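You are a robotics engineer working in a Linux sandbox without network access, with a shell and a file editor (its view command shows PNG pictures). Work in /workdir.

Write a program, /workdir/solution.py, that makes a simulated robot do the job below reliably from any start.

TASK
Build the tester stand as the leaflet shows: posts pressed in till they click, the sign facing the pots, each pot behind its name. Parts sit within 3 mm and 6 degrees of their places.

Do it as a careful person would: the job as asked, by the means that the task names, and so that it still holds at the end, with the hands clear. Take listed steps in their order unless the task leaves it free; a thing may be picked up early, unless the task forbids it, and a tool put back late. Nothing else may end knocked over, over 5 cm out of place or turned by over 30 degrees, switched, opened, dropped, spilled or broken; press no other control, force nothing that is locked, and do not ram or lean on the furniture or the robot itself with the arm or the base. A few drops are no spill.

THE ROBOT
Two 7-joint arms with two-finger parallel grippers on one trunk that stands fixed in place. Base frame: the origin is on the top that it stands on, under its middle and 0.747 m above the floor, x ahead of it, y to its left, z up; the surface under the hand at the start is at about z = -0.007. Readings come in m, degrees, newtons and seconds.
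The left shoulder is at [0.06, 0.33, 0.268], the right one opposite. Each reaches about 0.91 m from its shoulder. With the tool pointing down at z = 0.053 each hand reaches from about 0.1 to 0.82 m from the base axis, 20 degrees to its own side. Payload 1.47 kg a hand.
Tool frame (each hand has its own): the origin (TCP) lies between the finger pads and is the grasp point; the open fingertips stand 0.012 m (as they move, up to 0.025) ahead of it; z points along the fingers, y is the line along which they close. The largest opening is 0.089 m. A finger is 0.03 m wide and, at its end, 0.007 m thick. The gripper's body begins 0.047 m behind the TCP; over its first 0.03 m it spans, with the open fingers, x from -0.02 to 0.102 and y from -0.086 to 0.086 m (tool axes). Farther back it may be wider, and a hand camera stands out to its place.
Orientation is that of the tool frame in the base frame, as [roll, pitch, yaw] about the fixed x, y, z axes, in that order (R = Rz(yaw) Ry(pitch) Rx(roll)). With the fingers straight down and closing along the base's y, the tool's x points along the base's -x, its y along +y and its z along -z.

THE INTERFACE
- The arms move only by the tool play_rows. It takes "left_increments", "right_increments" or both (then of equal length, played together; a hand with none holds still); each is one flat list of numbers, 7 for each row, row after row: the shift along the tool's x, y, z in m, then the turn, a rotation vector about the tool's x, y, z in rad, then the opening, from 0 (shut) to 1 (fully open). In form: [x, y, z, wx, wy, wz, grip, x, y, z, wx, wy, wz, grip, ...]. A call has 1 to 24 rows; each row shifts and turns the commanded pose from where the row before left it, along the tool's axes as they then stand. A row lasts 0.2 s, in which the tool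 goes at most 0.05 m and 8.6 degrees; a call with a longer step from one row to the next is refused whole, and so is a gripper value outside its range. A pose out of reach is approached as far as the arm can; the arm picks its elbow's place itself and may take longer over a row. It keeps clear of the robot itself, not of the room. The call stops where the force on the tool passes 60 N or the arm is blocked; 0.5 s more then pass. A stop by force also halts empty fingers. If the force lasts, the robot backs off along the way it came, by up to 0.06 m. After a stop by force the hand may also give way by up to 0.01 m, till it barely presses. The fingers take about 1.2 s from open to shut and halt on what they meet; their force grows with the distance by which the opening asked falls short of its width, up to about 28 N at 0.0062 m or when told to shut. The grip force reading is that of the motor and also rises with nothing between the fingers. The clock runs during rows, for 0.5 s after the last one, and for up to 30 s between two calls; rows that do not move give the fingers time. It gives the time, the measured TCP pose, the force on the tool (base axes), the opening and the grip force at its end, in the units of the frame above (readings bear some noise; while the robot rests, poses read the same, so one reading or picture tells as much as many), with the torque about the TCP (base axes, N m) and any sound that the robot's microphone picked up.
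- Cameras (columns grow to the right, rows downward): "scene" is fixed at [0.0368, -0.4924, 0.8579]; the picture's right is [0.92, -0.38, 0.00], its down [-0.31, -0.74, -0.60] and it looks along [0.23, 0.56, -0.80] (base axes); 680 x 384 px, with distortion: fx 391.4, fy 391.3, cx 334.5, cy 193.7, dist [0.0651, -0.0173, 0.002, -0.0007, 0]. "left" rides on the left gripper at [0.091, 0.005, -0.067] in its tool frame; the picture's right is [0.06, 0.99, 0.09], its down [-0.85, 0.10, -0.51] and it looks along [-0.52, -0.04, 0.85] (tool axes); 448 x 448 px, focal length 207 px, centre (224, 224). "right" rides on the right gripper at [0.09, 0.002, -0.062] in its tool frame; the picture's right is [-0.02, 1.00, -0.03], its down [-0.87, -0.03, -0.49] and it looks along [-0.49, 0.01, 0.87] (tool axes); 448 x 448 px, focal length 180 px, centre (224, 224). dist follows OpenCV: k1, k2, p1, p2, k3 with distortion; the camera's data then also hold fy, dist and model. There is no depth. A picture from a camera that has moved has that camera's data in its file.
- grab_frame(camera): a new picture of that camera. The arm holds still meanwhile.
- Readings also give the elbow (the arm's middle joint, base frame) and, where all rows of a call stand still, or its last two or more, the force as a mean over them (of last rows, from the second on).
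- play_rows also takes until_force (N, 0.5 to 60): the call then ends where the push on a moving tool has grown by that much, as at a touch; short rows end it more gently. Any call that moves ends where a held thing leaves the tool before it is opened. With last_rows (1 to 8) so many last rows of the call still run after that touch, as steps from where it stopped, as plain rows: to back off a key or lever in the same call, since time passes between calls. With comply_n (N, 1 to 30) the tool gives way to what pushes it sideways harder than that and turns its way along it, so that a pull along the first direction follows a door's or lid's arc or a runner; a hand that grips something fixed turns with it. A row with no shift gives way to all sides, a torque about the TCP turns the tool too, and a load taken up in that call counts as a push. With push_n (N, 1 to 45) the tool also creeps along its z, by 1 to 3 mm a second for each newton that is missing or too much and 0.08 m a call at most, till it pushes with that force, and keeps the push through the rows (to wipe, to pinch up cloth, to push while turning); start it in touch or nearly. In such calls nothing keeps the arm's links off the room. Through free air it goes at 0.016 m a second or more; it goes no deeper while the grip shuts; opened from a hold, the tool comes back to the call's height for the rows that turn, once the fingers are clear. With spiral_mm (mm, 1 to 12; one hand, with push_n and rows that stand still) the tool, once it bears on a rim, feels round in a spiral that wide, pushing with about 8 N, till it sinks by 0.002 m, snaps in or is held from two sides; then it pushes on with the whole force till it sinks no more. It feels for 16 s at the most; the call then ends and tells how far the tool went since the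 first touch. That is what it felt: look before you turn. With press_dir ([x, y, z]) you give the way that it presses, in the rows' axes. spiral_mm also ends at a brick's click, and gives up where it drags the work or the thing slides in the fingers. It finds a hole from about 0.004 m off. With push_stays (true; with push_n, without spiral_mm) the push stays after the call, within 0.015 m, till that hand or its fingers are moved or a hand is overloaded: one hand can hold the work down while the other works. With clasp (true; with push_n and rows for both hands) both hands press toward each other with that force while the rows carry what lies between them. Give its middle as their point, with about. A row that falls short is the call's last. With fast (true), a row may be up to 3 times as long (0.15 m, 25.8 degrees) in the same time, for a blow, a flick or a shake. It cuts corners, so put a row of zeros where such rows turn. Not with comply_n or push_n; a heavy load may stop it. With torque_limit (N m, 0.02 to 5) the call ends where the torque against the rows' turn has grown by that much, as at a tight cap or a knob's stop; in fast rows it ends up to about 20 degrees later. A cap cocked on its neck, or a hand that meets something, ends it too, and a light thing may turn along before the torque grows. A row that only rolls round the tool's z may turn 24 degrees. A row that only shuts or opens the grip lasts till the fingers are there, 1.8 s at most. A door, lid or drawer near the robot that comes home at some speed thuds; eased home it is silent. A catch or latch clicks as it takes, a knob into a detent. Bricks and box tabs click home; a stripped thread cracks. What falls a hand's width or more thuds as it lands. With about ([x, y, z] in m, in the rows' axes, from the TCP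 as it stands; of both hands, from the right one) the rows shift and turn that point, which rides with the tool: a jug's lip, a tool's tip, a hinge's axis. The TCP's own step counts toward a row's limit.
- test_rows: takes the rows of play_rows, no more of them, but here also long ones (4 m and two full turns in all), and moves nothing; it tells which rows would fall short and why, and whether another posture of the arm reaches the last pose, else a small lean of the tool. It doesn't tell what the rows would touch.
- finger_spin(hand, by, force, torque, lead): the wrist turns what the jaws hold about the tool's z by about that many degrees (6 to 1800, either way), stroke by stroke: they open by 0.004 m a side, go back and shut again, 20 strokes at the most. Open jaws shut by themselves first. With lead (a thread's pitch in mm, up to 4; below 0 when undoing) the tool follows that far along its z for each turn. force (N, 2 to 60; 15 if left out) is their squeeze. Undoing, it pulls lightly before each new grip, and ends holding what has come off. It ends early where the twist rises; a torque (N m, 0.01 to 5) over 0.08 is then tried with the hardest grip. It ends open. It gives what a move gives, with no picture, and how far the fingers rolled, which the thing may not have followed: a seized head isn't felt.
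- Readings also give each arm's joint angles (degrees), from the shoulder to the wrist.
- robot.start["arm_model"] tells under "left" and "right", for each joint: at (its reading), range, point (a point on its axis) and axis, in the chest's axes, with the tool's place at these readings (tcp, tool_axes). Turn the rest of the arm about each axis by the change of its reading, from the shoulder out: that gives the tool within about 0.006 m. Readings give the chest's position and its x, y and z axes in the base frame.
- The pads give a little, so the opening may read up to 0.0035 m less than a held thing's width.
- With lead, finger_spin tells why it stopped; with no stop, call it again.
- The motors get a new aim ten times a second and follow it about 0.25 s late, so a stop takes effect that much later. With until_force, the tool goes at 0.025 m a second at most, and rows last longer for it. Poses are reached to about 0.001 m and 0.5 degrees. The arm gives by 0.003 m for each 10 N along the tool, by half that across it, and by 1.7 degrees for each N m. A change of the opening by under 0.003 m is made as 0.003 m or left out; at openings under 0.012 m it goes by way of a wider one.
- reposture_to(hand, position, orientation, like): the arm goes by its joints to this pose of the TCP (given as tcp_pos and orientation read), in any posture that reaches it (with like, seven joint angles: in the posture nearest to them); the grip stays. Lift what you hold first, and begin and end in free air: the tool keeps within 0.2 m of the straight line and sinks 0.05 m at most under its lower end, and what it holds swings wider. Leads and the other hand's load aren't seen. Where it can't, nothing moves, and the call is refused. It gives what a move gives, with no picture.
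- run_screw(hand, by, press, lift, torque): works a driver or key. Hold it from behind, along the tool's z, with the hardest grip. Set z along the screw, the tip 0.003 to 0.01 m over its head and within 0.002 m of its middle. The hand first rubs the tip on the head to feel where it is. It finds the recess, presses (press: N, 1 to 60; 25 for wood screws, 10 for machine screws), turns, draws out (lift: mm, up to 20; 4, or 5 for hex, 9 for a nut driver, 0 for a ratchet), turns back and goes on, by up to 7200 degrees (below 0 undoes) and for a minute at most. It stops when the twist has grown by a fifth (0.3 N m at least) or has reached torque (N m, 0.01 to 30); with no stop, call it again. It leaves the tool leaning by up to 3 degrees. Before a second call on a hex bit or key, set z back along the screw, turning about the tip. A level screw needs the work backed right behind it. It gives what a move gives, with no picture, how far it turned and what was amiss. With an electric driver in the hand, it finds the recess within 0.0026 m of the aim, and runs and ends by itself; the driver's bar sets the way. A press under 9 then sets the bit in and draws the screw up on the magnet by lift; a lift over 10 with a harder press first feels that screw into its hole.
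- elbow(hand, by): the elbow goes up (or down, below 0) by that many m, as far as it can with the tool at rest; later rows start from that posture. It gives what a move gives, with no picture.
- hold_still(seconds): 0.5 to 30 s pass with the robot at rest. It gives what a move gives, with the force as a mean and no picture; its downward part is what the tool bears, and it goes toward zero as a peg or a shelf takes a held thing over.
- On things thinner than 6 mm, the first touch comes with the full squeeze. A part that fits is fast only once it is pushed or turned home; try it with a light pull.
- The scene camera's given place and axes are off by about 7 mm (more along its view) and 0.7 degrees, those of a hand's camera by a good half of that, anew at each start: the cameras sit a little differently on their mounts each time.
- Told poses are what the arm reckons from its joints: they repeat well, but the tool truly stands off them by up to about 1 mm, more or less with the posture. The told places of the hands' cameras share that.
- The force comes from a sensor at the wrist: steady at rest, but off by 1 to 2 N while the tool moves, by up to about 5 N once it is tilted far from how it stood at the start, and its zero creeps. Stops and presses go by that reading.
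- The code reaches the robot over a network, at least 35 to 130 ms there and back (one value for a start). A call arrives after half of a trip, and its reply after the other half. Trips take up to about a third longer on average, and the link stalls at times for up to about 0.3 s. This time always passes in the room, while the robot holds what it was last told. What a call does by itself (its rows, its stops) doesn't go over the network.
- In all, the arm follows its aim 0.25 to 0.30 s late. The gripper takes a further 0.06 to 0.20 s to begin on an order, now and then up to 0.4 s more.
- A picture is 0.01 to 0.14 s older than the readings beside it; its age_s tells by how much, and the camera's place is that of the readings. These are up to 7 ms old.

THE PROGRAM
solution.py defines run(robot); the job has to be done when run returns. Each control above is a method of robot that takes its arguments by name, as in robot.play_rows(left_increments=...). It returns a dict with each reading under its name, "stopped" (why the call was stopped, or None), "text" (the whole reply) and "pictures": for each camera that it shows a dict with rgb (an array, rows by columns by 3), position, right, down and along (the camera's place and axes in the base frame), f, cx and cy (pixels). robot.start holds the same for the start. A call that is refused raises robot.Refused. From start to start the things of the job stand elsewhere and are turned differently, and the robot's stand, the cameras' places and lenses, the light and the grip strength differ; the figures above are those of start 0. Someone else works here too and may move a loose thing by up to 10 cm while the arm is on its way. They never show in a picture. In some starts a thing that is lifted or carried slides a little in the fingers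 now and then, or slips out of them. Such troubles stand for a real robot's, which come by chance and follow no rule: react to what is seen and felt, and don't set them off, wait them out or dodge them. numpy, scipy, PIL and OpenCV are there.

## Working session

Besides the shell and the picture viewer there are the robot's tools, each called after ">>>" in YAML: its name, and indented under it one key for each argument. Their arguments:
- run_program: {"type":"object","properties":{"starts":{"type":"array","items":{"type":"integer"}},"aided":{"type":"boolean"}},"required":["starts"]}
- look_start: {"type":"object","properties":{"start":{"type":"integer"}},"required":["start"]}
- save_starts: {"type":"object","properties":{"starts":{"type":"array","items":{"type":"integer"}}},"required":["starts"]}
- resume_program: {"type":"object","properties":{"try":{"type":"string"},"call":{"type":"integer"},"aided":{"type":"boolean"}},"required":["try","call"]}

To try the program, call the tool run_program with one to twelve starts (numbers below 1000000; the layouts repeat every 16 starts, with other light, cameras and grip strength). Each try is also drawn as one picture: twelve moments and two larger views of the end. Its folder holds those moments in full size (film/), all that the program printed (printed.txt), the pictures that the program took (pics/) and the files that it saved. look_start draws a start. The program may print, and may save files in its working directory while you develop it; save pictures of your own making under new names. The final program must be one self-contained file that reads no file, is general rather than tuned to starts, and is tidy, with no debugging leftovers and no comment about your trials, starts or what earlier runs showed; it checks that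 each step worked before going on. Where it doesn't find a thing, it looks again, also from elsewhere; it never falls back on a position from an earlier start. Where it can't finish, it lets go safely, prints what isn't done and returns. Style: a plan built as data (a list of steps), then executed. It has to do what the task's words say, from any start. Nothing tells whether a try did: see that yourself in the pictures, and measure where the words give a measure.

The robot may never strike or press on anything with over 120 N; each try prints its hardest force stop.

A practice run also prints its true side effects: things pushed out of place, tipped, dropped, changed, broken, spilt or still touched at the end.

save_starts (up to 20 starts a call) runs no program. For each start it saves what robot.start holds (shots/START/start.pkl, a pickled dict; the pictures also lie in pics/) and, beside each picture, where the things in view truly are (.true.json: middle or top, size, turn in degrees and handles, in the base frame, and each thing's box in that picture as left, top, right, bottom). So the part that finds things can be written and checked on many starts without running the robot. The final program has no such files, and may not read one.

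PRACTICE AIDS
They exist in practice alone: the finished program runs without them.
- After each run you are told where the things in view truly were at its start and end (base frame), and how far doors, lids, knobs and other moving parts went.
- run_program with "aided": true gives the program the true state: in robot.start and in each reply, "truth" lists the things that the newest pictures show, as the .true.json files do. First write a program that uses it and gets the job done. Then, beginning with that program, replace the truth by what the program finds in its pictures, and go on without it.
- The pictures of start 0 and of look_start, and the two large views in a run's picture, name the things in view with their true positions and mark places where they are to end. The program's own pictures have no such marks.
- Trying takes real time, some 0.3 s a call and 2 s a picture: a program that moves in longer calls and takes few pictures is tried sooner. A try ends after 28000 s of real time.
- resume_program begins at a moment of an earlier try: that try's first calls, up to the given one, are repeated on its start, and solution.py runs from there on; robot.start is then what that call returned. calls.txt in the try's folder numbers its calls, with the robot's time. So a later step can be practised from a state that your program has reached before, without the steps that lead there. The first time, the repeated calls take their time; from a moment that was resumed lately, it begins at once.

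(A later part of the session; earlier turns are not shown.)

```bash
cd /workdir && cat src/b_vision.py
```

```text
# ---------------------------------------------------------------- pictures

def sample(image, pixels, how=cv2.INTER_LINEAR):
    where = np.ascontiguousarray(pixels, np.float32).reshape(len(pixels), -1, 2)
    return cv2.remap(image, where, None, how).reshape(pixels.shape[:-1] + image.shape[2:])


class View:
    """A picture of a hand camera; `mount` corrects the camera's told pose."""

    def __init__(self, picture, tool, opening, mount):
        self.image = cv2.GaussianBlur(np.asarray(picture["rgb"], np.float32), (0, 0), 0.7)
        axes = np.c_[picture["right"], picture["down"], picture["along"]]
        self.told = frame(Rotation.from_matrix(axes).as_matrix(), picture["position"])
        self.focal, self.centre = picture["f"], np.array([picture["cx"], picture["cy"]]) - 0.5
        self.tool, self.opening = tool, opening
        self.masks, self.screens = {}, []
        self.remount(mount)

    def remount(self, mount):
        self.camera = self.told @ mount
        self.inverse, self.eye = inv(self.camera), place(self.camera)
        free = np.zeros(self.image.shape[:2], np.uint8)
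        free[3:-3, 3:-3] = 1
        self.inside = free > 0
        self.hand = hand_boxes(self.opening)[:11]
        for box in self.hand + np.array([[-MM], [MM]]):
            outline = np.clip(self.pixels(apply(self.tool, box_corners([box]))), -3000, 3000)
            cv2.fillConvexPoly(free, cv2.convexHull(outline.round().astype(np.int32)), 0)
        self.free = free > 0

    def lens(self, points):
        return self.focal * points[..., :2] / np.maximum(points[..., 2:], MM) + self.centre

    def pixels(self, points):
        return self.lens(apply(self.inverse, points))

    def on_level(self, pixels, z):
        """Where the rays through the pixels meet the height z."""
        rays = np.c_[(pixels - self.centre) / self.focal, np.ones(len(pixels))] @ self.camera[:3, :3].T
        return self.eye + rays * (z - self.eye[2]) / np.minimum(rays[:, 2:], -1e-3)

    def index(self, pixels):
        rows, columns = self.free.shape
        return (np.clip(pixels[..., 1] + 0.5, 0, rows - 1).astype(int),
                np.clip(pixels[..., 0] + 0.5, 0, columns - 1).astype(int))

    @cached_property
    def hsv(self):
        hsv = cv2.cvtColor(self.image / 255, cv2.COLOR_RGB2HSV)
        hsv[..., 0] = (hsv[..., 0] + 25) % 360 - 25
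        return hsv

    def mask(self, tint):
        if tint not in self.masks:
            low, high = np.array(tint).T
            mask = cv2.medianBlur(((self.hsv - low) % 360 <= high - low + 1e-3).all(2).astype(np.uint8), 3)
            self.masks[tint] = cv2.morphologyEx(mask, cv2.MORPH_CLOSE, np.ones((5, 5))) > 0
        return self.masks[tint]

    def tinted(self, tint, points, others):
        """For those of the points that are in sight: whether the picture has the tint there."""
        at = self.index(self.pixels(points))
        return self.mask(tint)[at][self.free[at] & self.sees(points, others)]

    @cached_property
    def contrast(self):
        """How much each pixel stands out from its wider surroundings."""
        around = cv2.medianBlur(self.image.astype(np.uint8), 61)
        return norm(self.image - around, axis=2) / (20 + around.mean(2))

    @cached_property
    def edge_distance(self):
        """For each of eight directions, each pixel's distance from an edge that runs across it."""
        image = cv2.GaussianBlur(self.image, (0, 0), 0.6)
        gx, gy = cv2.Sobel(image, -1, 1, 0) / 8, cv2.Sobel(image, -1, 0, 1) / 8
        xx, xy, yy = (gx * gx).sum(2), (gx * gy).sum(2), (gy * gy).sum(2)
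        turn = 0.5 * np.arctan2(2 * xy, xx - yy)
        steep = 1000 * np.sqrt(xx + yy) / (20 + image.mean(2))
        edges = cv2.Canny((steep * np.cos(turn)).astype(np.int16), (steep * np.sin(turn)).astype(np.int16),
                          28, 55, L2gradient=True) > 0
        return np.stack([cv2.distanceTransform((~edges | (abs(np.sin(turn - k * np.pi / 8)) > 0.38)).astype(np.uint8),
                                               cv2.DIST_L2, 3) for k in range(8)])

    def nearness(self, poses, edges, tolerance, before_hand=False):
        """For each pose, how near the edges come to edges of the picture (0 to 1)."""
        scores = [np.zeros(0)]
        for start in range(0, len(poses), 2000):
            stack = self.inverse @ poses[start:start + 2000]
            pixels = self.lens(apply(stack, edges[:, :3]))
            along = self.lens(apply(stack, edges[:, :3] + 1e-4 * edges[:, 3:])) - pixels
            k = np.round(np.arctan2(along[..., 0], -along[..., 1]) * 8 / np.pi).astype(int) % 8
            at = self.index(pixels)
            near = 1 / (1 + (self.edge_distance[(k, *at)] / tolerance) ** 2)
            scores.append(np.where((self.inside if before_hand else self.free)[at], near, 0.35).mean(1))
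        return np.concatenate(scores)

    def sees(self, points, others=()):
        """Which points are in the picture, behind neither the hand nor the other things."""
        back = inv(self.tool)
        seen = self.inside[self.index(self.pixels(points))]
        seen &= ~boxes_hide(self.hand, apply(back, self.eye), apply(back, points + MM * unit(self.eye - points)))
        for part, pose in (*others, *self.screens):
            back = inv(pose)
            seen &= ~part.hides(apply(back, self.eye), apply(back, points + 4 * MM * unit(self.eye - points)))
        return seen

    def match(self, pose, edges, reach):
        """For each edge: the likeliest edge of the picture within reach pixels across it."""
        pixels = self.pixels(apply(pose, edges[:, :3]))
        along = unit(self.pixels(apply(pose, edges[:, :3] + 1e-4 * edges[:, 3:])) - pixels)
        across = np.c_[-along[:, 1], along[:, 0]]
        steps = np.arange(-reach - 1, reach + 1.01, 0.5)
        where = pixels[:, None] + across[:, None] * steps[:, None]
        strips = [sample(self.image, where + along[:, None] * k) for k in (-1, 0, 1)]
        colours = sum(strips) / 3
        light = 20 + colours.mean((1, 2))[:, None]
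        steep = norm(colours[:, 2:] - colours[:, :-2], axis=2) / light
        askew = norm(strips[2] - strips[0], axis=2)[:, 2:-2] / (2 * light)
        middle, steps = steep[:, 1:-1], steps[2:-2]
        peak = (middle >= steep[:, 2:]) & (middle > steep[:, :-2]) & self.inside[self.index(where[:, 2:-2])]
        rows, best = np.arange(len(edges)), np.argmax(np.sqrt(middle) * peak * np.exp(-0.5 * (steps / reach) ** 2), 1)
        a, b, c = (steep[rows, best + k] for k in range(3))
        offset = steps[best] + 0.5 * np.clip(0.5 * (a - c) / np.minimum(a - 2 * b + c, -1e-9), -1, 1)
        square = np.clip(2 - askew[rows, best] / (0.3 * b + 1e-9), 0, 1)
        weight = np.clip((b - 0.02) / 0.05, 0, 1) * peak[rows, best] * square
        return Match(edges[:, :3], pixels + across * offset[:, None], across, offset, weight)


Match = namedtuple("Match", "points pixels across offset weight")
Found = namedtuple("Found", "score pose")
LIKELY, FAIR, CREDIBLE, SURE = 0.48, 0.58, 0.65, 0.75


# ---------------------------------------------------------------- fitting a part to pictures

def edges_in_view(part, pose, view, others):
    edges = part.edges(apply(inv(pose), view.eye))
    seen = view.sees(apply(pose, edges[:, :3]), others)
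    return edges[seen], seen.mean()


def fit(part, pose, views, leeway, others=(), reaches=(5, 4, 3, 2, 2), axes=None):
    """Draws a pose onto the pictures' edges.

    leeway holds how far it may be off in each of six ways (mm, degrees), about the part's middle
    and along the given axes, else along those of the room.
    """
    pivot = frame(np.eye(3) if axes is None else axes, place(pose))
    rest, x = inv(pivot) @ pose, np.zeros(6)
    stiffness = (np.array(leeway) * np.repeat([MM, DEG], 3)) ** -2.0
    for reach in reaches:
        pose = pivot @ twist(x) @ rest
        seen = [(view, edges_in_view(part, pose, view, others)[0]) for view in views]
        matches = [(view, view.match(pose, edges, reach)) for view, edges in seen if len(edges) > 5]
        if not matches:
            break

        def misses(x):
            moved = pivot @ twist(x) @ rest
            return np.concatenate([((view.pixels(apply(moved, m.points)) - m.pixels) * m.across).sum(1)
                                   for view, m in matches])

        miss = misses(x)
        slope = np.stack([(misses(x + 1e-5 * e) - miss) / 1e-5 for e in np.eye(6)], 1)
        for _ in range(3):
            weight = np.concatenate([m.weight for _, m in matches]) / (1 + (2 * miss / reach) ** 2) ** 2
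            step = np.linalg.solve(slope.T @ (slope * weight[:, None]) + np.diag(stiffness),
                                   slope.T @ (weight * miss) + stiffness * x)
            x, miss = x - step, miss - slope @ step
    return pivot @ twist(x) @ rest


def agreement(part, pose, view, others=(), within=1.1, by_colour=True):
    """How well a picture bears a pose out (0 to 1), and what share of the part it shows.

    Colour is no guide close to the fingers, where the glossy parts are seen at a slant.
    """
    edges, share = edges_in_view(part, pose, view, others)
    if len(edges) < 10:
        return 0.0, 0.0
    match = view.match(pose, edges, 2)
    score = np.mean(match.weight * (abs(match.offset) < within))
    for tint, points in part.patches(apply(inv(pose), view.eye)) if by_colour else ():
        right = view.tinted(tint, apply(pose, points), others)
        score *= min(1, (right.sum() + 0.5) / (len(right) + 0.5) / 0.7)
    return float(score), share


def judge(part, pose, views, others=(), by_colour=True):
    """The agreement over several pictures; a part that few of them show counts less."""
    scores, shares = np.array([agreement(part, pose, view, others, by_colour=by_colour) for view in views]).T
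    return Found(float(scores @ shares / max(shares.sum(), 0.6 * min(len(views), 2))), pose)


def nearness(part, poses, view, tolerance=2.5, count=50):
    """View.nearness for a part, whose outline depends on the side that it is seen from."""
    eyes = ((view.eye - place(poses))[:, None] @ poses[:, :3, :3])[:, 0]
    if isinstance(part, Round):
        spins = np.tile(np.eye(4), (len(poses), 1, 1))
        x, y = unit(eyes[:, :2] + 1e-9).T
        spins[:, 0, 0], spins[:, 0, 1], spins[:, 1, 0], spins[:, 1, 1] = x, -y, y, x
        poses, eyes = poses @ spins, np.c_[norm(eyes[:, :2], axis=1), 0 * x, eyes[:, 2]]
        sides = np.round(np.arctan2(eyes[:, 2], eyes[:, 0]) / (10 * DEG))
    else:
        sides = (eyes > 0) @ (1, 2, 4)
    scores = np.zeros(len(poses))
    for side in np.unique(sides):
        edges = part.edges(eyes[sides == side].mean(0))
        scores[sides == side] = view.nearness(poses[sides == side], edges[::max(1, len(edges) // count)], tolerance)
    return scores


def peaks(poses, scores, count, apart):
    """The best poses, no two of them closer together than apart."""
    best = []
    while len(best) < count and len(poses):
        best.append(poses[scores.argmax()].copy())
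        far = norm(place(poses) - place(best[-1]), axis=1) > apart
        poses, scores = poses[far], scores[far]
    return best


def coloured(tint, points, views):
    """For each row of points: in how many pictures they show, and what share has the tint there."""
    shown = right = 0
    for view in views:
        at = view.index(view.pixels(points))
        shown, right = shown + view.free[at].mean(1), right + (view.free[at] & view.mask(tint)[at]).mean(1)
    return shown, right / np.maximum(shown, 1e-6)


def resting_ways(part):
    """The ways in which a part may rest: its turns, and the height of its middle over its foot."""
    if isinstance(part, Round):
        lying = [rz(a) @ ry(90) for a in range(0, 180 if part.reversible else 360, 12)]
        ways = [([np.eye(4)], part.half), (lying, part.radius)]
        leaning = [[rz(a) @ ry(tilt) for a in range(0, 360, 15)] for tilt in (36, 65)]
        return ways if part.reversible else ways + [(turns, part.half) for turns in (*leaning, [rx(180)])]
    if isinstance(part, Sign):
        return [([rz(a) for a in range(0, 180, 4)], part.half),
                ([rz(a) @ rx(90) for a in range(0, 360, 5)], part.width / 2)]
    return [([rz(a) for a in range(0, 90, 10)], part.half)]


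def guesses_by_tint(part, views, spots, table):
    """Likely poses over the spots, for each way of resting in turn."""
    for turns, height in resting_ways(part):
        tint, skin = next(patch for patch in part.patches(turns[0][2, :3]) if len(patch[1]))
        turns = [shift(*apply(turn, skin.mean(0)) * (-1, -1, 0)) @ turn for turn in turns]
        origins = np.vstack([np.c_[spots, np.full(len(spots), table + height + k * MM)] for k in (3, 10, 18)])
        around = apply(turns[0], skin) if len(turns) == 1 else grid((-4, 0, 4), (-4, 0, 4), [0]) * MM
        shown, share = coloured(tint, origins[:, None] + around, views)
        origins = origins[(shown > 1.2) & (share > 0.15)]
        contrast = np.sort([view.contrast[view.index(view.pixels(origins))] for view in views], axis=0)[:2].sum(0)
        poses = spread(turns, origins[np.argsort(-contrast)[:200000 // len(turns)]])
        poses = np.vstack([some[coloured(tint, apply(some, skin), views)[1] > 0.65]
                           for some in np.array_split(poses, 20)])
        if len(poses):
            yield peaks(poses, sum(nearness(part, poses, view, count=30) for view in views), 10, 8 * MM)


def shelf_guesses(part, views, spots, table):
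    """Likely poses of the shelf: laid every way round the circles that may be its big hole."""
    x, _, radius = np.array(part.holes_mm[0]) * part.k
    turns = [rz(a) @ ry(b) @ shift(-x, 0, -part.half) for a in range(0, 360, 2) for b in (-7, 0, 7)]
    circles = spread([np.eye(4)], np.vstack([np.c_[spots, np.full(len(spots), table + k * MM)] for k in (15, 23, 31, 39)]))
    scores = sum(view.nearness(circles, ring(0, 0, 0, radius)[::3], 2.5) for view in views)
    poses = spread(turns, place(np.array(peaks(circles, scores, 24, 7 * MM))))
    yield peaks(poses, sum(nearness(part, poses, view, 3, 80) for view in views), 5, 6 * MM)


def overlap(a, b):
    """Whether two things take up much the same room."""
    apart = norm(apply(a.pose, a.part.core)[:, None] - apply(b.pose, b.part.core), axis=2).min()
    return apart < max(0.35 * (a.part.width + b.part.width), 0.012)


def settle(part, pose, views, others, reaches=(6, 4, 3)):
    """Fits a resting part: level if the pictures allow, since most things rest so, else tilted."""
    axis = np.argmax(abs(pose[2, :3]))
    level = aligned(pose, axis, UP * np.sign(pose[2, axis]))
    level = fit(part, level, views, (8, 8, 8, 0.01, 0.01, 8), others, reaches + (2,))
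    tilted = fit(part, pose, views, (8, 8, 8, 4, 4, 8), others, reaches + (3, 2, 2))
    if angle(tilted[:3, axis], level[:3, axis]) > 5:
        tilted = fit(part, tilted, views, (8, 8, 8, 8, 8, 8), others, (5, 4, 3, 2, 2))
    level, tilted = judge(part, level, views, others), judge(part, tilted, views, others)
    return tilted if tilted.score > level.score + (0.08 if isinstance(part, Round) and axis == 2 else 0.03) else level


def search(part, views, spots, table, others=(), wanted=1):
    """The poses in which the pictures show the part over any of the spots, best first."""
    taken = [thing for thing in others if isinstance(thing.part, Round) and not isinstance(part, Holder)]
    if isinstance(part, Round):
        for thing in taken:
            spots = spots[norm(spots - place(thing.pose)[:2], axis=1) > thing.part.radius]
    found = []
    for guesses in (shelf_guesses if isinstance(part, Shelf) else guesses_by_tint)(part, views, spots, table):
        found += [settle(part, pose, views, others) for pose in guesses]
        found = sorted((f for f in found if f.score > LIKELY and f.pose[2, 3] > table),
                       key=lambda f: 0.1 * (f.pose[2, 2] < -0.5) - f.score)
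        found = [f for i, f in enumerate(found) if not any(
            overlap(thing, Thing(part, f.pose)) for thing in taken + [Thing(part, g.pose) for g in found[:i]])]
        if sum(f.score > SURE for f in found) >= wanted:
            break
    return found


def centred(part, held):
    """A part's pose in the tool frame, once the flat pads have squared it up between them."""
    if isinstance(part, Round):
        turn = swing(held[:3, 2], held[:3, 2] * (1, 0, 1))
    else:
        turn = swing(held[:3, 1], held[:3, 1] * (0, 1, 0))
    held = frame(twist([0, 0, 0, *turn]) @ held, place(held))
    return shift(0, -held[1, 3], 0) @ held


def support(part, tool, held, views):
    """How well pictures bear out a held part's pose; an edge counts as far as a slide would move it."""
    pose, right, total = tool @ held, 0, 3
    for view in views:
        edges = edges_in_view(part, pose, view, ())[0]
        if len(edges) > 5:
            match, points = view.match(pose, edges, 2), apply(pose, edges[:, :3])
            moves = [view.pixels(points + MM * tool[:3, axis]) - view.pixels(points) for axis in (0, 2)]
            weight = np.minimum(1, sum((move * match.across).sum(1) ** 2 for move in moves))
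            right, total = right + weight @ (match.weight * (abs(match.offset) < 1.1)), total + weight.sum()
    return right / total


def fit_held(part, tool, held, views, leeway):
    """Fits a held part, which can only slide and turn along the pads; gives its pose in the tool frame."""
    pose = fit(part, tool @ held, views, (leeway, 0.3, leeway, 0.2, 1.5 * leeway, 0.2), (), (3, 3, 2, 2), tool)
    held = inv(tool) @ pose
    return Found(support(part, tool, held, views), held)


def find_held(part, tool, held, views):
    """Like fit_held, for a part that may have slid far."""
    pad = shift(0, 0, 0.01)
    slides = spread([pad @ ry(a) @ inv(pad) for a in range(-24, 25, 3)], grid(span(-16, 16, 1.6), [0], span(-16, 16, 1.6)) * MM)
    scores = -2 * norm(place(slides), axis=1) - 0.1 * abs(slides[:, 0, 2])
    for view in views:
        edges = edges_in_view(part, tool @ held, view, ())[0]
        if len(edges) > 10:
            scores += view.nearness(tool @ slides @ held, edges[::1 + len(edges) // 120], 2.5, True)
    finds = [fit_held(part, tool, pose, views, 2) for pose in [held, *peaks(slides @ held, scores, 6, 3 * MM)]]
    return max(finds, key=lambda f: f.score - min(0.06, 0.008 * distance(f.pose, held).sum()))


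def find_leaflet(views, table):
    """The leaflet: where the pictures are whiter inside its outline than outside."""
    poses = spread([rz(a) for a in range(-110, -69, 4)], grid(span(0.3, 0.6, 0.01), span(-0.3, 0.5, 0.02), [table]))
    foot = [leaflet_points(span(-0.45, 0.45, 0.06), [up]) for up in (0.03, -0.03)]
    sides = [leaflet_points((-out, out), span(0.05, 0.4, 0.05)) for out in (0.45, 0.55)]
    score = 0
    for view, (inner, outer) in itertools.product(views, (foot, sides)):
        inner, outer = (view.index(view.pixels(apply(poses, points))) for points in (inner, outer))
        white = view.image.min(2)
        score = score + (np.minimum(white[inner] - white[outer], 100) * view.free[inner] * view.free[outer]).mean(1)
    sheet = leaflet_points(span(-0.6, 0.6, 0.04), span(0, 1, 0.04)) - (0, 0.01, 0)
    return Thing(Obstacle(sheet), poses[score.argmax()])


def find_rim(views, middle, level):
    """The rim of the small parts' tray: the outline of what all pictures show in its colour."""
    spots = grid(*[span(-0.2, 0.2, 2 * MM)] * 2, [level]) + (*middle[:2], 0)
    shown, share = coloured(TEAL, spots[:, None], views)
    inside = cv2.morphologyEx(((shown > 1) & (share > 0.9)).astype(np.uint8).reshape(201, 201),
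                              cv2.MORPH_OPEN, np.ones((3, 3))).ravel() > 0
    if inside.sum() < 1000:
        return Thing(Obstacle(np.zeros((0, 3))), np.eye(4))
    (x, y), (a, b), turn = cv2.minAreaRect((spots[inside, :2] / MM).astype(np.float32))
    rim = np.vstack([rectangle(0, 0, 0, (a / 2 - inset) * MM, (b / 2 - inset) * MM) for inset in (0, 3)])
    return Thing(Obstacle(rim[:, :3]), shift(x * MM, y * MM, level) @ rz(turn))


# ---------------------------------------------------------------- the base and the cameras

def find_base(view, base, level, sizes):
    """The base in one picture, sought from its green name. Its distance goes with its size."""
    count, labels, stats, _ = cv2.connectedComponentsWithStats(view.mask(GREEN).astype(np.uint8))
    poses = []
    for label in 1 + np.argsort(-stats[1:, cv2.CC_STAT_AREA])[:5]:
        points = view.on_level(np.argwhere(labels == label)[:, ::-1], level)
        (x, y), (a, b), turn = cv2.minAreaRect((points[:, :2] / MM).astype(np.float32))
        if 45 < max(a, b) < 95 and 10 < min(a, b) < 32:
            turns = [rz(turn + 90 * (a < b) + flip + more) @ shift(-p * base.k, -q * base.k, -base.half)
                     for flip in (0, 180) for more in range(-8, 9) for p, q, _, _ in base.prints_mm]
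            poses.append(spread(turns, view.eye + (np.array([x * MM, y * MM, level]) - view.eye) / sizes[:, None]))
    if not poses:
        return Found(0.0, None)
    poses = np.vstack(poses)
    found = []
    for pose in peaks(poses, nearness(base, poses, view, 3, 150), 3, 4 * MM):
        pose = fit(base, pose, [view], (20, 20, 20, 0.1, 0.1, 3), reaches=(8, 6, 5, 4))
        pose = fit(base, pose, [view], (20, 20, 20, 2, 2, 2), reaches=(4, 3, 2, 2))
        found.append(judge(base, pose, [view]))
    return max(found, key=lambda f: f.score)


Calibration = namedtuple("Calibration", "mount pose scale misfit")


def solve_mount(sightings, scale=None):
    """A camera's mount, the base's pose and (unless given) the kit's scale, from pictures of the base."""
    views = [view for view, _ in sightings]
    points = [edges_in_view(Base(1), pose, view, ())[0][:, :3] for view, pose in sightings]
    pixels = [view.pixels(apply(pose, p)) for (view, pose), p in zip(sightings, points)]

    def misses(x):
        stand = shift(*x[6:9]) @ rz(x[9])
        return np.concatenate([(view.lens(apply(inv(view.told @ twist(x)) @ stand, p * (scale or x[10]))) - q).ravel()
                               for view, p, q in zip(views, points, pixels)])

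    pose = sightings[0][1]
    result = least_squares(misses, np.r_[np.zeros(6), place(pose), heading(pose[:3, 0]), 1], method="lm")
    x = result.x
    return Calibration(twist(x), shift(*x[6:9]) @ rz(x[9]), scale or x[10], np.sqrt(np.mean(result.fun ** 2)))


def refit_sightings(sightings):
    """Each picture's own pose of the base, begun from where the clearest pictures agree on it."""
    mount, stand, scale, _ = solve_mount([(view, found.pose) for view, found in sightings if found.score > 0.9])
    for view, _ in sightings:
        seen = inv(view.told @ mount) @ stand
        found = judge(Base(1), fit(Base(1), view.told @ frame(seen, place(seen) / scale), [view],
                                   (20, 20, 20, 2, 2, 2), reaches=(3, 2, 2)), [view])
        if found.score > SURE:
            yield view, found.pose
```

```bash
cd /workdir && cat src/c_motion.py
```

```text
# ---------------------------------------------------------------- the arms

DOWN = ry(180)
UPPER_ARM, FOREARM, WRIST_OFFSET, TOOL_LENGTH = 0.298, 0.351, 0.076, 0.247
UPPER_KINK, FOREARM_KINK = 10.2, 12.7
INNER_REACH = 0.24
CEILING = 0.29
SIDE_STIFFNESS = 6.7 / MM


class Trouble(Exception):
    """A step went wrong in a way that another attempt may mend."""


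class Moved(Trouble):
    """A thing is no longer where it was seen."""


def pointing(yaw, lean=0):
    """The fingers down; at yaw 0 the camera is on the robot's side, and a lean tips them away from it."""
    return rz(yaw) @ ry(-lean) @ DOWN


def tilt_and_yaw(pose):
    tilt = swing(-UP, pose[:3, 2])
    return tilt, heading((twist([0, 0, 0, *-tilt]) @ pose @ DOWN)[:3, 0])


def step_between(a, b):
    """The shift and rotation vector from pose a to pose b, in the axes of a."""
    step = inv(a) @ b
    return np.r_[place(step), Rotation.from_matrix(step[:3, :3]).as_rotvec()]


def distance(a, b):
    """How far two poses are apart, in mm and in degrees."""
    step = step_between(a, b)
    return np.array([norm(step[:3]) / MM, norm(step[3:]) / DEG])


def dot(a, b):
    return (a * b).sum(-1, keepdims=True)


def corner(a, b, opposite):
    """The angle between the sides a and b of a triangle."""
    return np.arccos(np.clip((a * a + b * b - opposite * opposite) / (2 * a * b), -1, 1))


def bounds(part):
    return np.array([[part.cloud.min(0), part.cloud.max(0)]])


def column(x, y, radius):
    return np.vstack([ring(x, y, z, radius)[::3, :3] for z in span(0, 0.33, 0.02)])


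def gaps(boxes, pose, cloud):
    """box_gaps for boxes that ride on a pose; points far from all of them are passed over."""
    points = apply(inv(pose), cloud)
    near = ((points > boxes[:, 0].min(0) - 0.03) & (points < boxes[:, 1].max(0) + 0.03)).all(1)
    return box_gaps(boxes, points[near])


HAND_BODY = hand_boxes(FULL_OPENING)[10:]
Posture = namedtuple("Posture", "slew lift swivel elbow twist bend roll")
Route = namedtuple("Route", "room up start end down")


class Arm:
    """One arm. `pose` is the tool's measured pose, `aim` the commanded one, `load` what it holds."""

    def __init__(self, robot, name):
        self.robot, self.name, self.side = robot, name, 1 if name == "left" else -1
        self.shoulder = np.add(robot.start["chest position"], robot.start["arm_model"][name]["point"][0])
        self.neighbour = self.shoulder * (1, -1, 1) + grid((0, 0.035, 0.07), [0], (0, -0.06))
        self.column = column(*self.shoulder[:2], 0.06)
        self.mount, self.clicks, self.parked, self.load = np.eye(4), 0, False, None
        self.read(robot.start)
        self.aim, self.grip = self.pose, self.opening
        self.eye = apply(inv(self.pose), robot.start["pictures"][name]["position"])

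    def read(self, reply):
        def reading(key):
            return np.array(reply[f"{self.name}_{key}"], float)

        turn = Rotation.from_euler("xyz", reading("orientation"), degrees=True)
        self.pose = frame(turn.as_matrix(), reading("tcp_pos"))
        self.force, self.elbow, self.opening = reading("contact_force"), reading("elbow"), float(reading("opening"))
        self.clicks += any(word in str(reply.get("heard")) for word in ("snap", "click"))

    def view(self):
        picture = self.robot.grab_frame(camera=self.name)["pictures"][self.name]
        return View(picture, self.pose, self.opening, self.mount)

    def holds(self, part):
        return self.grip == 0 and max(0.4 * part.width, part.width - 4 * MM) < self.opening < part.width + 5 * MM

    def is_laden(self):
        """Whether the load is still between the fingers, even if not as it was gripped."""
        if self.load and not self.holds(self.load.part):
            self.read(self.robot.hold_still(seconds=1.5))
        return bool(self.load) and self.grip == 0 and self.opening > 1.5 * MM

    def check_load(self, name):
        if not self.holds(self.load.part):
            raise Trouble(f"the {name} slipped out")

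    def fingertips(self):
        aside = self.opening / 2 + 3 * MM
        return apply(self.pose, grid((-10 * MM, 10 * MM), (-aside, aside), [fingertip(self.opening)]))

    def bearing(self, point):
        return heading(point - self.shoulder)

    def posture(self, poses):
        """The joint angles at a pose, or at each of a stack of poses, with the elbow straight up."""
        x, y, z = (poses[..., :3, k] for k in range(3))
        flange = place(poses) - TOOL_LENGTH * z - self.shoulder
        forearm = unit(unit(flange * (1, 1, 0)) - UP)
        for _ in range(8):
            wrist = flange - WRIST_OFFSET * unit(forearm - z * dot(forearm, z))
            out, stretch = unit(wrist * (1, 1, 0)), norm(wrist, axis=-1, keepdims=True)
            lift = np.arccos(wrist[..., 2:] / stretch) - corner(UPPER_ARM, stretch, FOREARM) - UPPER_KINK * DEG
            elbow = np.pi - corner(UPPER_ARM, FOREARM, stretch) + (UPPER_KINK + FOREARM_KINK) * DEG
            forearm = unit(forearm + 3 * (out * np.sin(lift + elbow) + UP * np.cos(lift + elbow)))
        across = np.cross(UP, out)
        twist = np.arctan2(dot(z, across), dot(z, np.cross(across, forearm)))
        angles = (-self.side * np.arctan2(out[..., 1:2], out[..., :1]), lift, 0 * lift, elbow, -self.side * twist,
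                  np.arccos(dot(forearm, z)), self.side * np.arctan2(dot(forearm, y), dot(forearm, x)))
        return Posture(*(a[..., 0] / DEG for a in angles))

    def crowding(self, poses):
        """By how much the hand comes too near the other arm's shoulder at each pose."""
        points = ((self.neighbour - place(poses)[..., None, :]) @ poses[..., :3, :3])[..., None, :]
        out = np.maximum(np.maximum(HAND_BODY[:, 0] - points, points - HAND_BODY[:, 1]), 0)
        return np.maximum(0.075 - norm(out, axis=-1).min((-1, -2)), 0)

    def strain(self, poses):
        """How awkward each pose is for the arm; infinite where it is out of the question."""
        slew, _, _, elbow, twist, bend, roll = self.posture(poses)
        tilt = np.arccos(np.clip(-poses[..., 2, 2], -1, 1)) / DEG
        strain = (tilt / 50) ** 2 + tilt / 40 + abs(roll) / 600 + np.maximum(abs(roll) - 140, 0) / 20
        crowding = self.crowding(poses)
        strain += np.maximum(30 - bend, 0) / 10 + np.interp(elbow, (176, 180, 188), (0, 1.3, 8)) + crowding / (3 * MM)
        possible = (tilt < 96) & (abs(slew) < 110) & (45 < elbow) & (elbow < 188) & (abs(twist) < 135)
        possible &= crowding < 8 * MM
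        possible &= poses[..., 2, 3] - TOOL_LENGTH * (1 + poses[..., 2, 2]) < CEILING + MM
        return np.where(possible & (bend > 12) & (abs(roll) < 168), strain, np.inf)

    def outline(self):
        """Points on the hand, its load and the forearm as they stand."""
        wrist = apply(self.pose, (0, 0, -TOOL_LENGTH))
        forearm = wrist + span(0, 1, 0.06)[:, None, None] * (self.elbow - wrist) + 0.05 * grid(*[(-1, 1)] * 3)
        hand = np.vstack([Hand(self.opening).cloud, cloud_of([self.load] if self.load else [])])
        return np.vstack([apply(self.pose, hand), forearm.reshape(-1, 3)])

    def outward(self, pose):
        """The pose, moved away from a shoulder if it is too near for the hand and its load to turn there."""
        out = (place(pose) - self.shoulder) * (1, 1, 0)
        pose = shift(*unit(out) * max(0, INNER_REACH - norm(out))) @ pose
        while self.load and gaps(bounds(self.load.part), pose @ self.load.pose, self.column).min() < 0.015:
            pose = shift(*unit(out) * 0.007) @ pose
        while self.crowding(pose) > 0:
            pose = shift(0.007, 0.007 * self.side, 0) @ pose
        return pose

    def climb(self, pose, height):
        """Poses from a pose up to that height, bearing away from the other arm's shoulder."""
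        path = [pose]
        for rise in np.diff(span(0, max(0, height - pose[2, 3]), 0.03)):
            path.append(raised(path[-1], rise))
            while self.crowding(path[-1]) > max(0, self.crowding(path[-2]) - rise / 6):
                path[-1] = shift(0, 3 * MM * self.side, 0) @ path[-1]
        return path

    def crossing(self, start, end, shares):
        """Poses on the way from one pose to another; the hand turns the way in which the wrist has room."""
        (tilt, yaw), (end_tilt, end_yaw) = tilt_and_yaw(start), tilt_and_yaw(end)
        here, there = self.posture(start), self.posture(end)
        rough = self.side * (there.roll - here.roll - there.slew + here.slew)
        turn = rough + wrap(end_yaw - yaw - rough)
        a, b = np.r_[place(start), tilt], np.r_[place(end), end_tilt]
        return [self.outward(twist(a + (b - a) * t) @ pointing(yaw + turn * t)) for t in shares]

    def rows(self, poses):
        steps = [step_between(a, b) for a, b in zip([self.aim, *poses], poses)]
        grip = min(1.0, self.grip / FULL_OPENING)
        return {f"{self.name}_increments": [float(value) for step in steps for value in (*step, grip)]}

    def check_reach(self, pose):
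        if "every row is in reach" not in self.robot.test_rows(**self.rows([pose]))["text"]:
            raise Trouble(f"the {self.name} arm doesn't reach there")

    def divided(self, waypoints, pace):
        """The waypoints cut into rows of at most pace mm."""
        poses = []
        for a, b in zip([self.aim, *waypoints], waypoints):
            count = int(np.ceil((distance(a, b) / (pace, 8.2)).max() - 1e-4))
            poses += [a @ twist(step_between(a, b) * (k + 1) / count) for k in range(count)]
        return poses

    def play(self, poses, **options):
        """Plays a row for each pose; gives the reason if the robot stops before the last."""
        for start in range(0, len(poses), 24):
            try:
                reply = self.robot.play_rows(**self.rows(poses[start:start + 24]), **options)
            except self.robot.Refused as refusal:
                raise Trouble(f"a move was refused: {refusal}") from refusal
            self.read(reply)
            if reply["stopped"]:
                return reply["stopped"]
            self.aim = poses[start:start + 24][-1]
        return None

    def check_arrival(self, pose, stopped):
        miss = distance(self.pose, pose)
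        self.aim = self.pose if stopped or (miss > (1.2, 0.8)).any() else pose
        if stopped or (miss > (8, 4)).any():
            raise Trouble(f"the {self.name} arm stopped: {stopped or 'it fell short'}")

    def move(self, *waypoints, pace=40):
        """Goes through free air in straight lines."""
        if any(distance(self.aim, pose).max() > 0.05 for pose in waypoints):
            self.check_arrival(waypoints[-1], self.play(self.divided(waypoints, pace) + [waypoints[-1]]))

    def swing_to(self, pose):
        """Goes through free air by the joints, which keeps the elbow up."""
        orientation = Rotation.from_matrix(pose[:3, :3]).as_euler("xyz", degrees=True)
        try:
            reply = self.robot.reposture_to(hand=self.name, position=place(pose).tolist(),
                                            orientation=orientation.tolist(), like=list(map(float, self.posture(pose))))
        except self.robot.Refused:
            self.move(*self.crossing(self.aim, pose, (0.25, 0.5, 0.75)), pose, pace=30)
        else:
            self.read(reply)
            self.check_arrival(pose, reply["stopped"])

    def steady(self, pose):
        """Goes to a pose close by, then takes up what the joints' friction leaves over."""
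        self.move(pose, pace=10)
        if (distance(self.pose, pose) > (0.3, 0.3)).any():
            self.play([self.aim @ inv(self.pose) @ pose] * 2)
        self.aim = frame(pose, (*place(pose)[:2], self.pose[2, 3]))

    def lower(self, depth, force, pace):
        """Goes straight down, but stops at a touch; tells whether it touched."""
        stopped = self.play(self.divided([raised(self.aim, -depth)], pace), until_force=force)
        if stopped or distance(self.pose, self.aim)[0] > 4.5:
            self.aim = raised(self.aim, self.pose[2, 3] - self.aim[2, 3])
        return bool(stopped)

    def push(self, free_force, limit):
        """Pushes down harder and harder, taking up the arm's sideways give, till it clicks or the limit is reached."""
        clicks, start = self.clicks, self.pose
        for _ in range(22):
            load = self.force - free_force
            if self.clicks > clicks or load[2] > limit or distance(start, self.pose)[0] > 12:
                break
            aside = place(start) - place(self.pose) + load / SIDE_STIFFNESS
            self.play([shift(*aside[:2], -1.8 * MM) @ self.aim] * 2)

    def feel_round(self):
        """Lets a part that bears on a rim feel for its hole."""
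        self.play([self.aim] * 6, push_n=10, spiral_mm=4, press_dir=(-self.aim[2, :3]).tolist())
        self.aim = self.pose

    def rise(self, height, pace=20):
        """Goes straight up, also out of a touch."""
        stopped = self.play(self.divided([raised(self.aim, height)], pace) + [raised(self.aim, height)])
        if stopped or (distance(self.pose, self.aim) > (1.2, 0.8)).any():
            self.aim = self.pose

    def open_to(self, width):
        if abs(width - self.grip) > MM:
            self.grip = width
            self.play([self.aim] * 2)

    def outlook(self, target, yaw, reach, lean, ahead):
        """The pose from which the camera sees the target from that far, so many degrees toward the fingers."""
        turn = pointing(yaw, lean)
        return self.outward(frame(turn, target - apply(turn, self.eye + reach * ry(-ahead)[:3, 2])))

    def route(self, end, cloud):
        """The lowest arch to a pose that keeps the hand and its load well clear of the cloud, else the clearest."""
        riders = [(hand_boxes(max(self.grip, self.opening)), np.eye(4))]
        if self.load:
            sway = 0.08 * norm(apply(self.load.pose, self.load.part.cloud), axis=1).max()
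            riders.append((bounds(self.load.part) + [[-sway], [sway]], self.load.pose))
        routes = []
        for height in span(min(self.aim[2, 3], end[2, 3], CEILING), CEILING, 0.012):
            up, down = self.climb(self.aim, height), self.climb(end, height)[::-1]
            across = self.crossing(self.outward(up[-1]), self.outward(down[0]), span(0, 1, 0.04))
            room = min(gaps(boxes, pose @ seat, cloud).min()
                       for pose in (up[-1], *across, down[0]) for boxes, seat in riders)
            routes.append(Route(room, up, across[0], across[-1], down))
            if room > 0.026:
                break
        return max(routes, key=lambda route: route.room)

    def travel(self, end, cloud):
        _, up, a, b, down = self.route(end, cloud)
        roll = abs(self.posture(a).roll - self.posture(b).roll)
        legs = max(1, norm(place(b) - place(a)) / 0.14, angle(a[:3, 2], b[:3, 2]) / 25, roll / 50 if self.load else 0)
        self.parked = False
        self.move(*up, a, pace=30)
        for pose in self.crossing(a, b, span(0, 1, 1 / legs)[1:]):
            self.swing_to(pose)
        self.move(*down, pace=30)


# ---------------------------------------------------------------- choosing grips

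PAD_MIDDLE = 14 * MM
PAD_CORNERS = np.array([(11, 14), (16, 10.5)]) * MM
# Where a part is taken or left: what is around, from how high the hand comes, and the tool poses that have failed.
Site = namedtuple("Site", "pose cloud floor approach failures")
Option = namedtuple("Option", "cost tool opening")


def ways_to_hold(part, sideways):
    """Ways to hold a part: a cost, and the tool's pose in the part's frame.

    A hold for a round part on its side puts the pads' lowest corner past the part's axis, at so
    many mm along it.
    """
    pads = []
    if sideways:
        for (along, cost), lean, (past, more) in itertools.product(
                part.corners_mm, (35, 42, 50, 58, 65, 72, 80, 90), ((8.5, 0), (3.5, 1.2))):
            across, down = (PAD_CORNERS @ ry(lean)[::2, ::2].T * (1, -1)).T
            low = across.argmax()
            pads.append((cost + more, 0, across[low] - past * part.k, along * part.k - down[low], lean))
    else:
        for (rank, tips), along, lean in itertools.product(enumerate(part.tips_mm), part.along_mm, part.leans):
            height = tips * part.k + (PAD_CORNERS @ (np.sin(lean * DEG), np.cos(lean * DEG))).max()
            pads.append((0.5 * rank + abs(along) / 60, along * part.k, 0, height, lean))
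    for cost, along, aside, height, lean in pads:
        for way, spin in itertools.product((1, -1) if lean else (1,), (0,) if len(part.same) > 1 else (0, 180)):
            pad = shift(along, 0, height) @ rz(spin) @ shift(way * max(0, aside), 0, 0) @ ry(way * lean)
            for flip in (0, 180) if sideways and not part.reversible else (0,):
                yield cost, rx(flip) @ pad @ DOWN @ shift(0, 0, PAD_MIDDLE - fingertip(part.width))


def options(arm, part, hold, site, plays):
    """The ways in which the hand can have a part at a site in that hold, best first."""
    part_poses = site.pose @ part.same
    tools = part_poses @ hold
    tips = apply(tools, box_corners(hand_boxes(part.width + 2 * plays[0])[:2]))[..., 2].min(1)
    askew, lying = abs(tools[:, 2, 1]), abs(site.pose[2, 2]) < 0.5
    scrapes = lying & (askew > 0.08) & (tips < apply(site.pose, part.cloud)[:, 2].min())
    crowding = arm.crowding(raised(tools, site.approach))
    costs = np.where((askew < 0.33) & ~scrapes & (crowding < 16 * MM),
                     arm.strain(tools) + 2 * askew * lying + crowding / (10 * MM), np.inf)
    found = []
    for index in np.flatnonzero(costs < np.inf):
        tool, rated = tools[index], []
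        has_failed = any((distance(tool, failure) < 12).all() for failure in site.failures)
        if has_failed or gaps(hand_boxes(part.width)[:2], tool, site.cloud).min() < -MM:
            continue
        for play in plays:
            boxes = hand_boxes(part.width + 2 * play)
            room = gaps(boxes, tool, site.cloud)
            body = min(room[FINGER_BOXES:].min(), gaps(boxes[10:], hold, part.cloud).min() + 4 * MM,
                       apply(tool, box_corners(boxes[FINGER_BOXES:]))[:, 2].min() - site.floor)
            fingers = room[:FINGER_BOXES].min()
            if fingers > 0.7 * MM and body > 4 * MM:
                cramp = max(0, 1 - fingers / 0.007) + max(0, 1 - body / 0.02) + 0.4 * (1 - play / plays[0])
                rated.append(Option(costs[index] + 2.5 * cramp, tool, part.width + 2 * play))
                if cramp == 0:
                    break
        found += sorted(rated, key=lambda option: option.cost)[:1]
    return sorted(found, key=lambda option: option.cost)


def transfers(arm, part, sources, target):
    """The options (each with its source's pose) for taking a part so that it can be set down at the target."""
    pairs = []
    for source in sources:
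        sideways = isinstance(part, Round) and min(abs(source.pose[2, 2]), abs(target.pose[2, 2])) < 0.6
        for cost, hold in sorted(ways_to_hold(part, sideways), key=lambda entry: entry[0]):
            least = cost + sum(arm.strain(site.pose @ part.same @ hold).min() for site in (source, target))
            if least < min([20] + [pair[0] + 1 for pair in pairs]):
                picks = options(arm, part, hold, source, (8 * MM, 5 * MM, 3 * MM))[:4]
                puts = options(arm, part, hold, target, (3.5 * MM,))[:1] if picks else []
                pairs += [(cost + pick.cost + put.cost, source.pose, pick) for pick in picks for put in puts]
    return [pair[1:] for pair in sorted(pairs, key=lambda pair: pair[0])]


def level_grip(part, goal, held, tool):
    """The tool's pose that has a held part at its goal; for a round part, the one nearest to `tool`."""
    if isinstance(part, Round):
        goal = frame(aligned(tool @ held, 2, goal[:3, 2]), place(goal))
    return goal @ inv(held)
```

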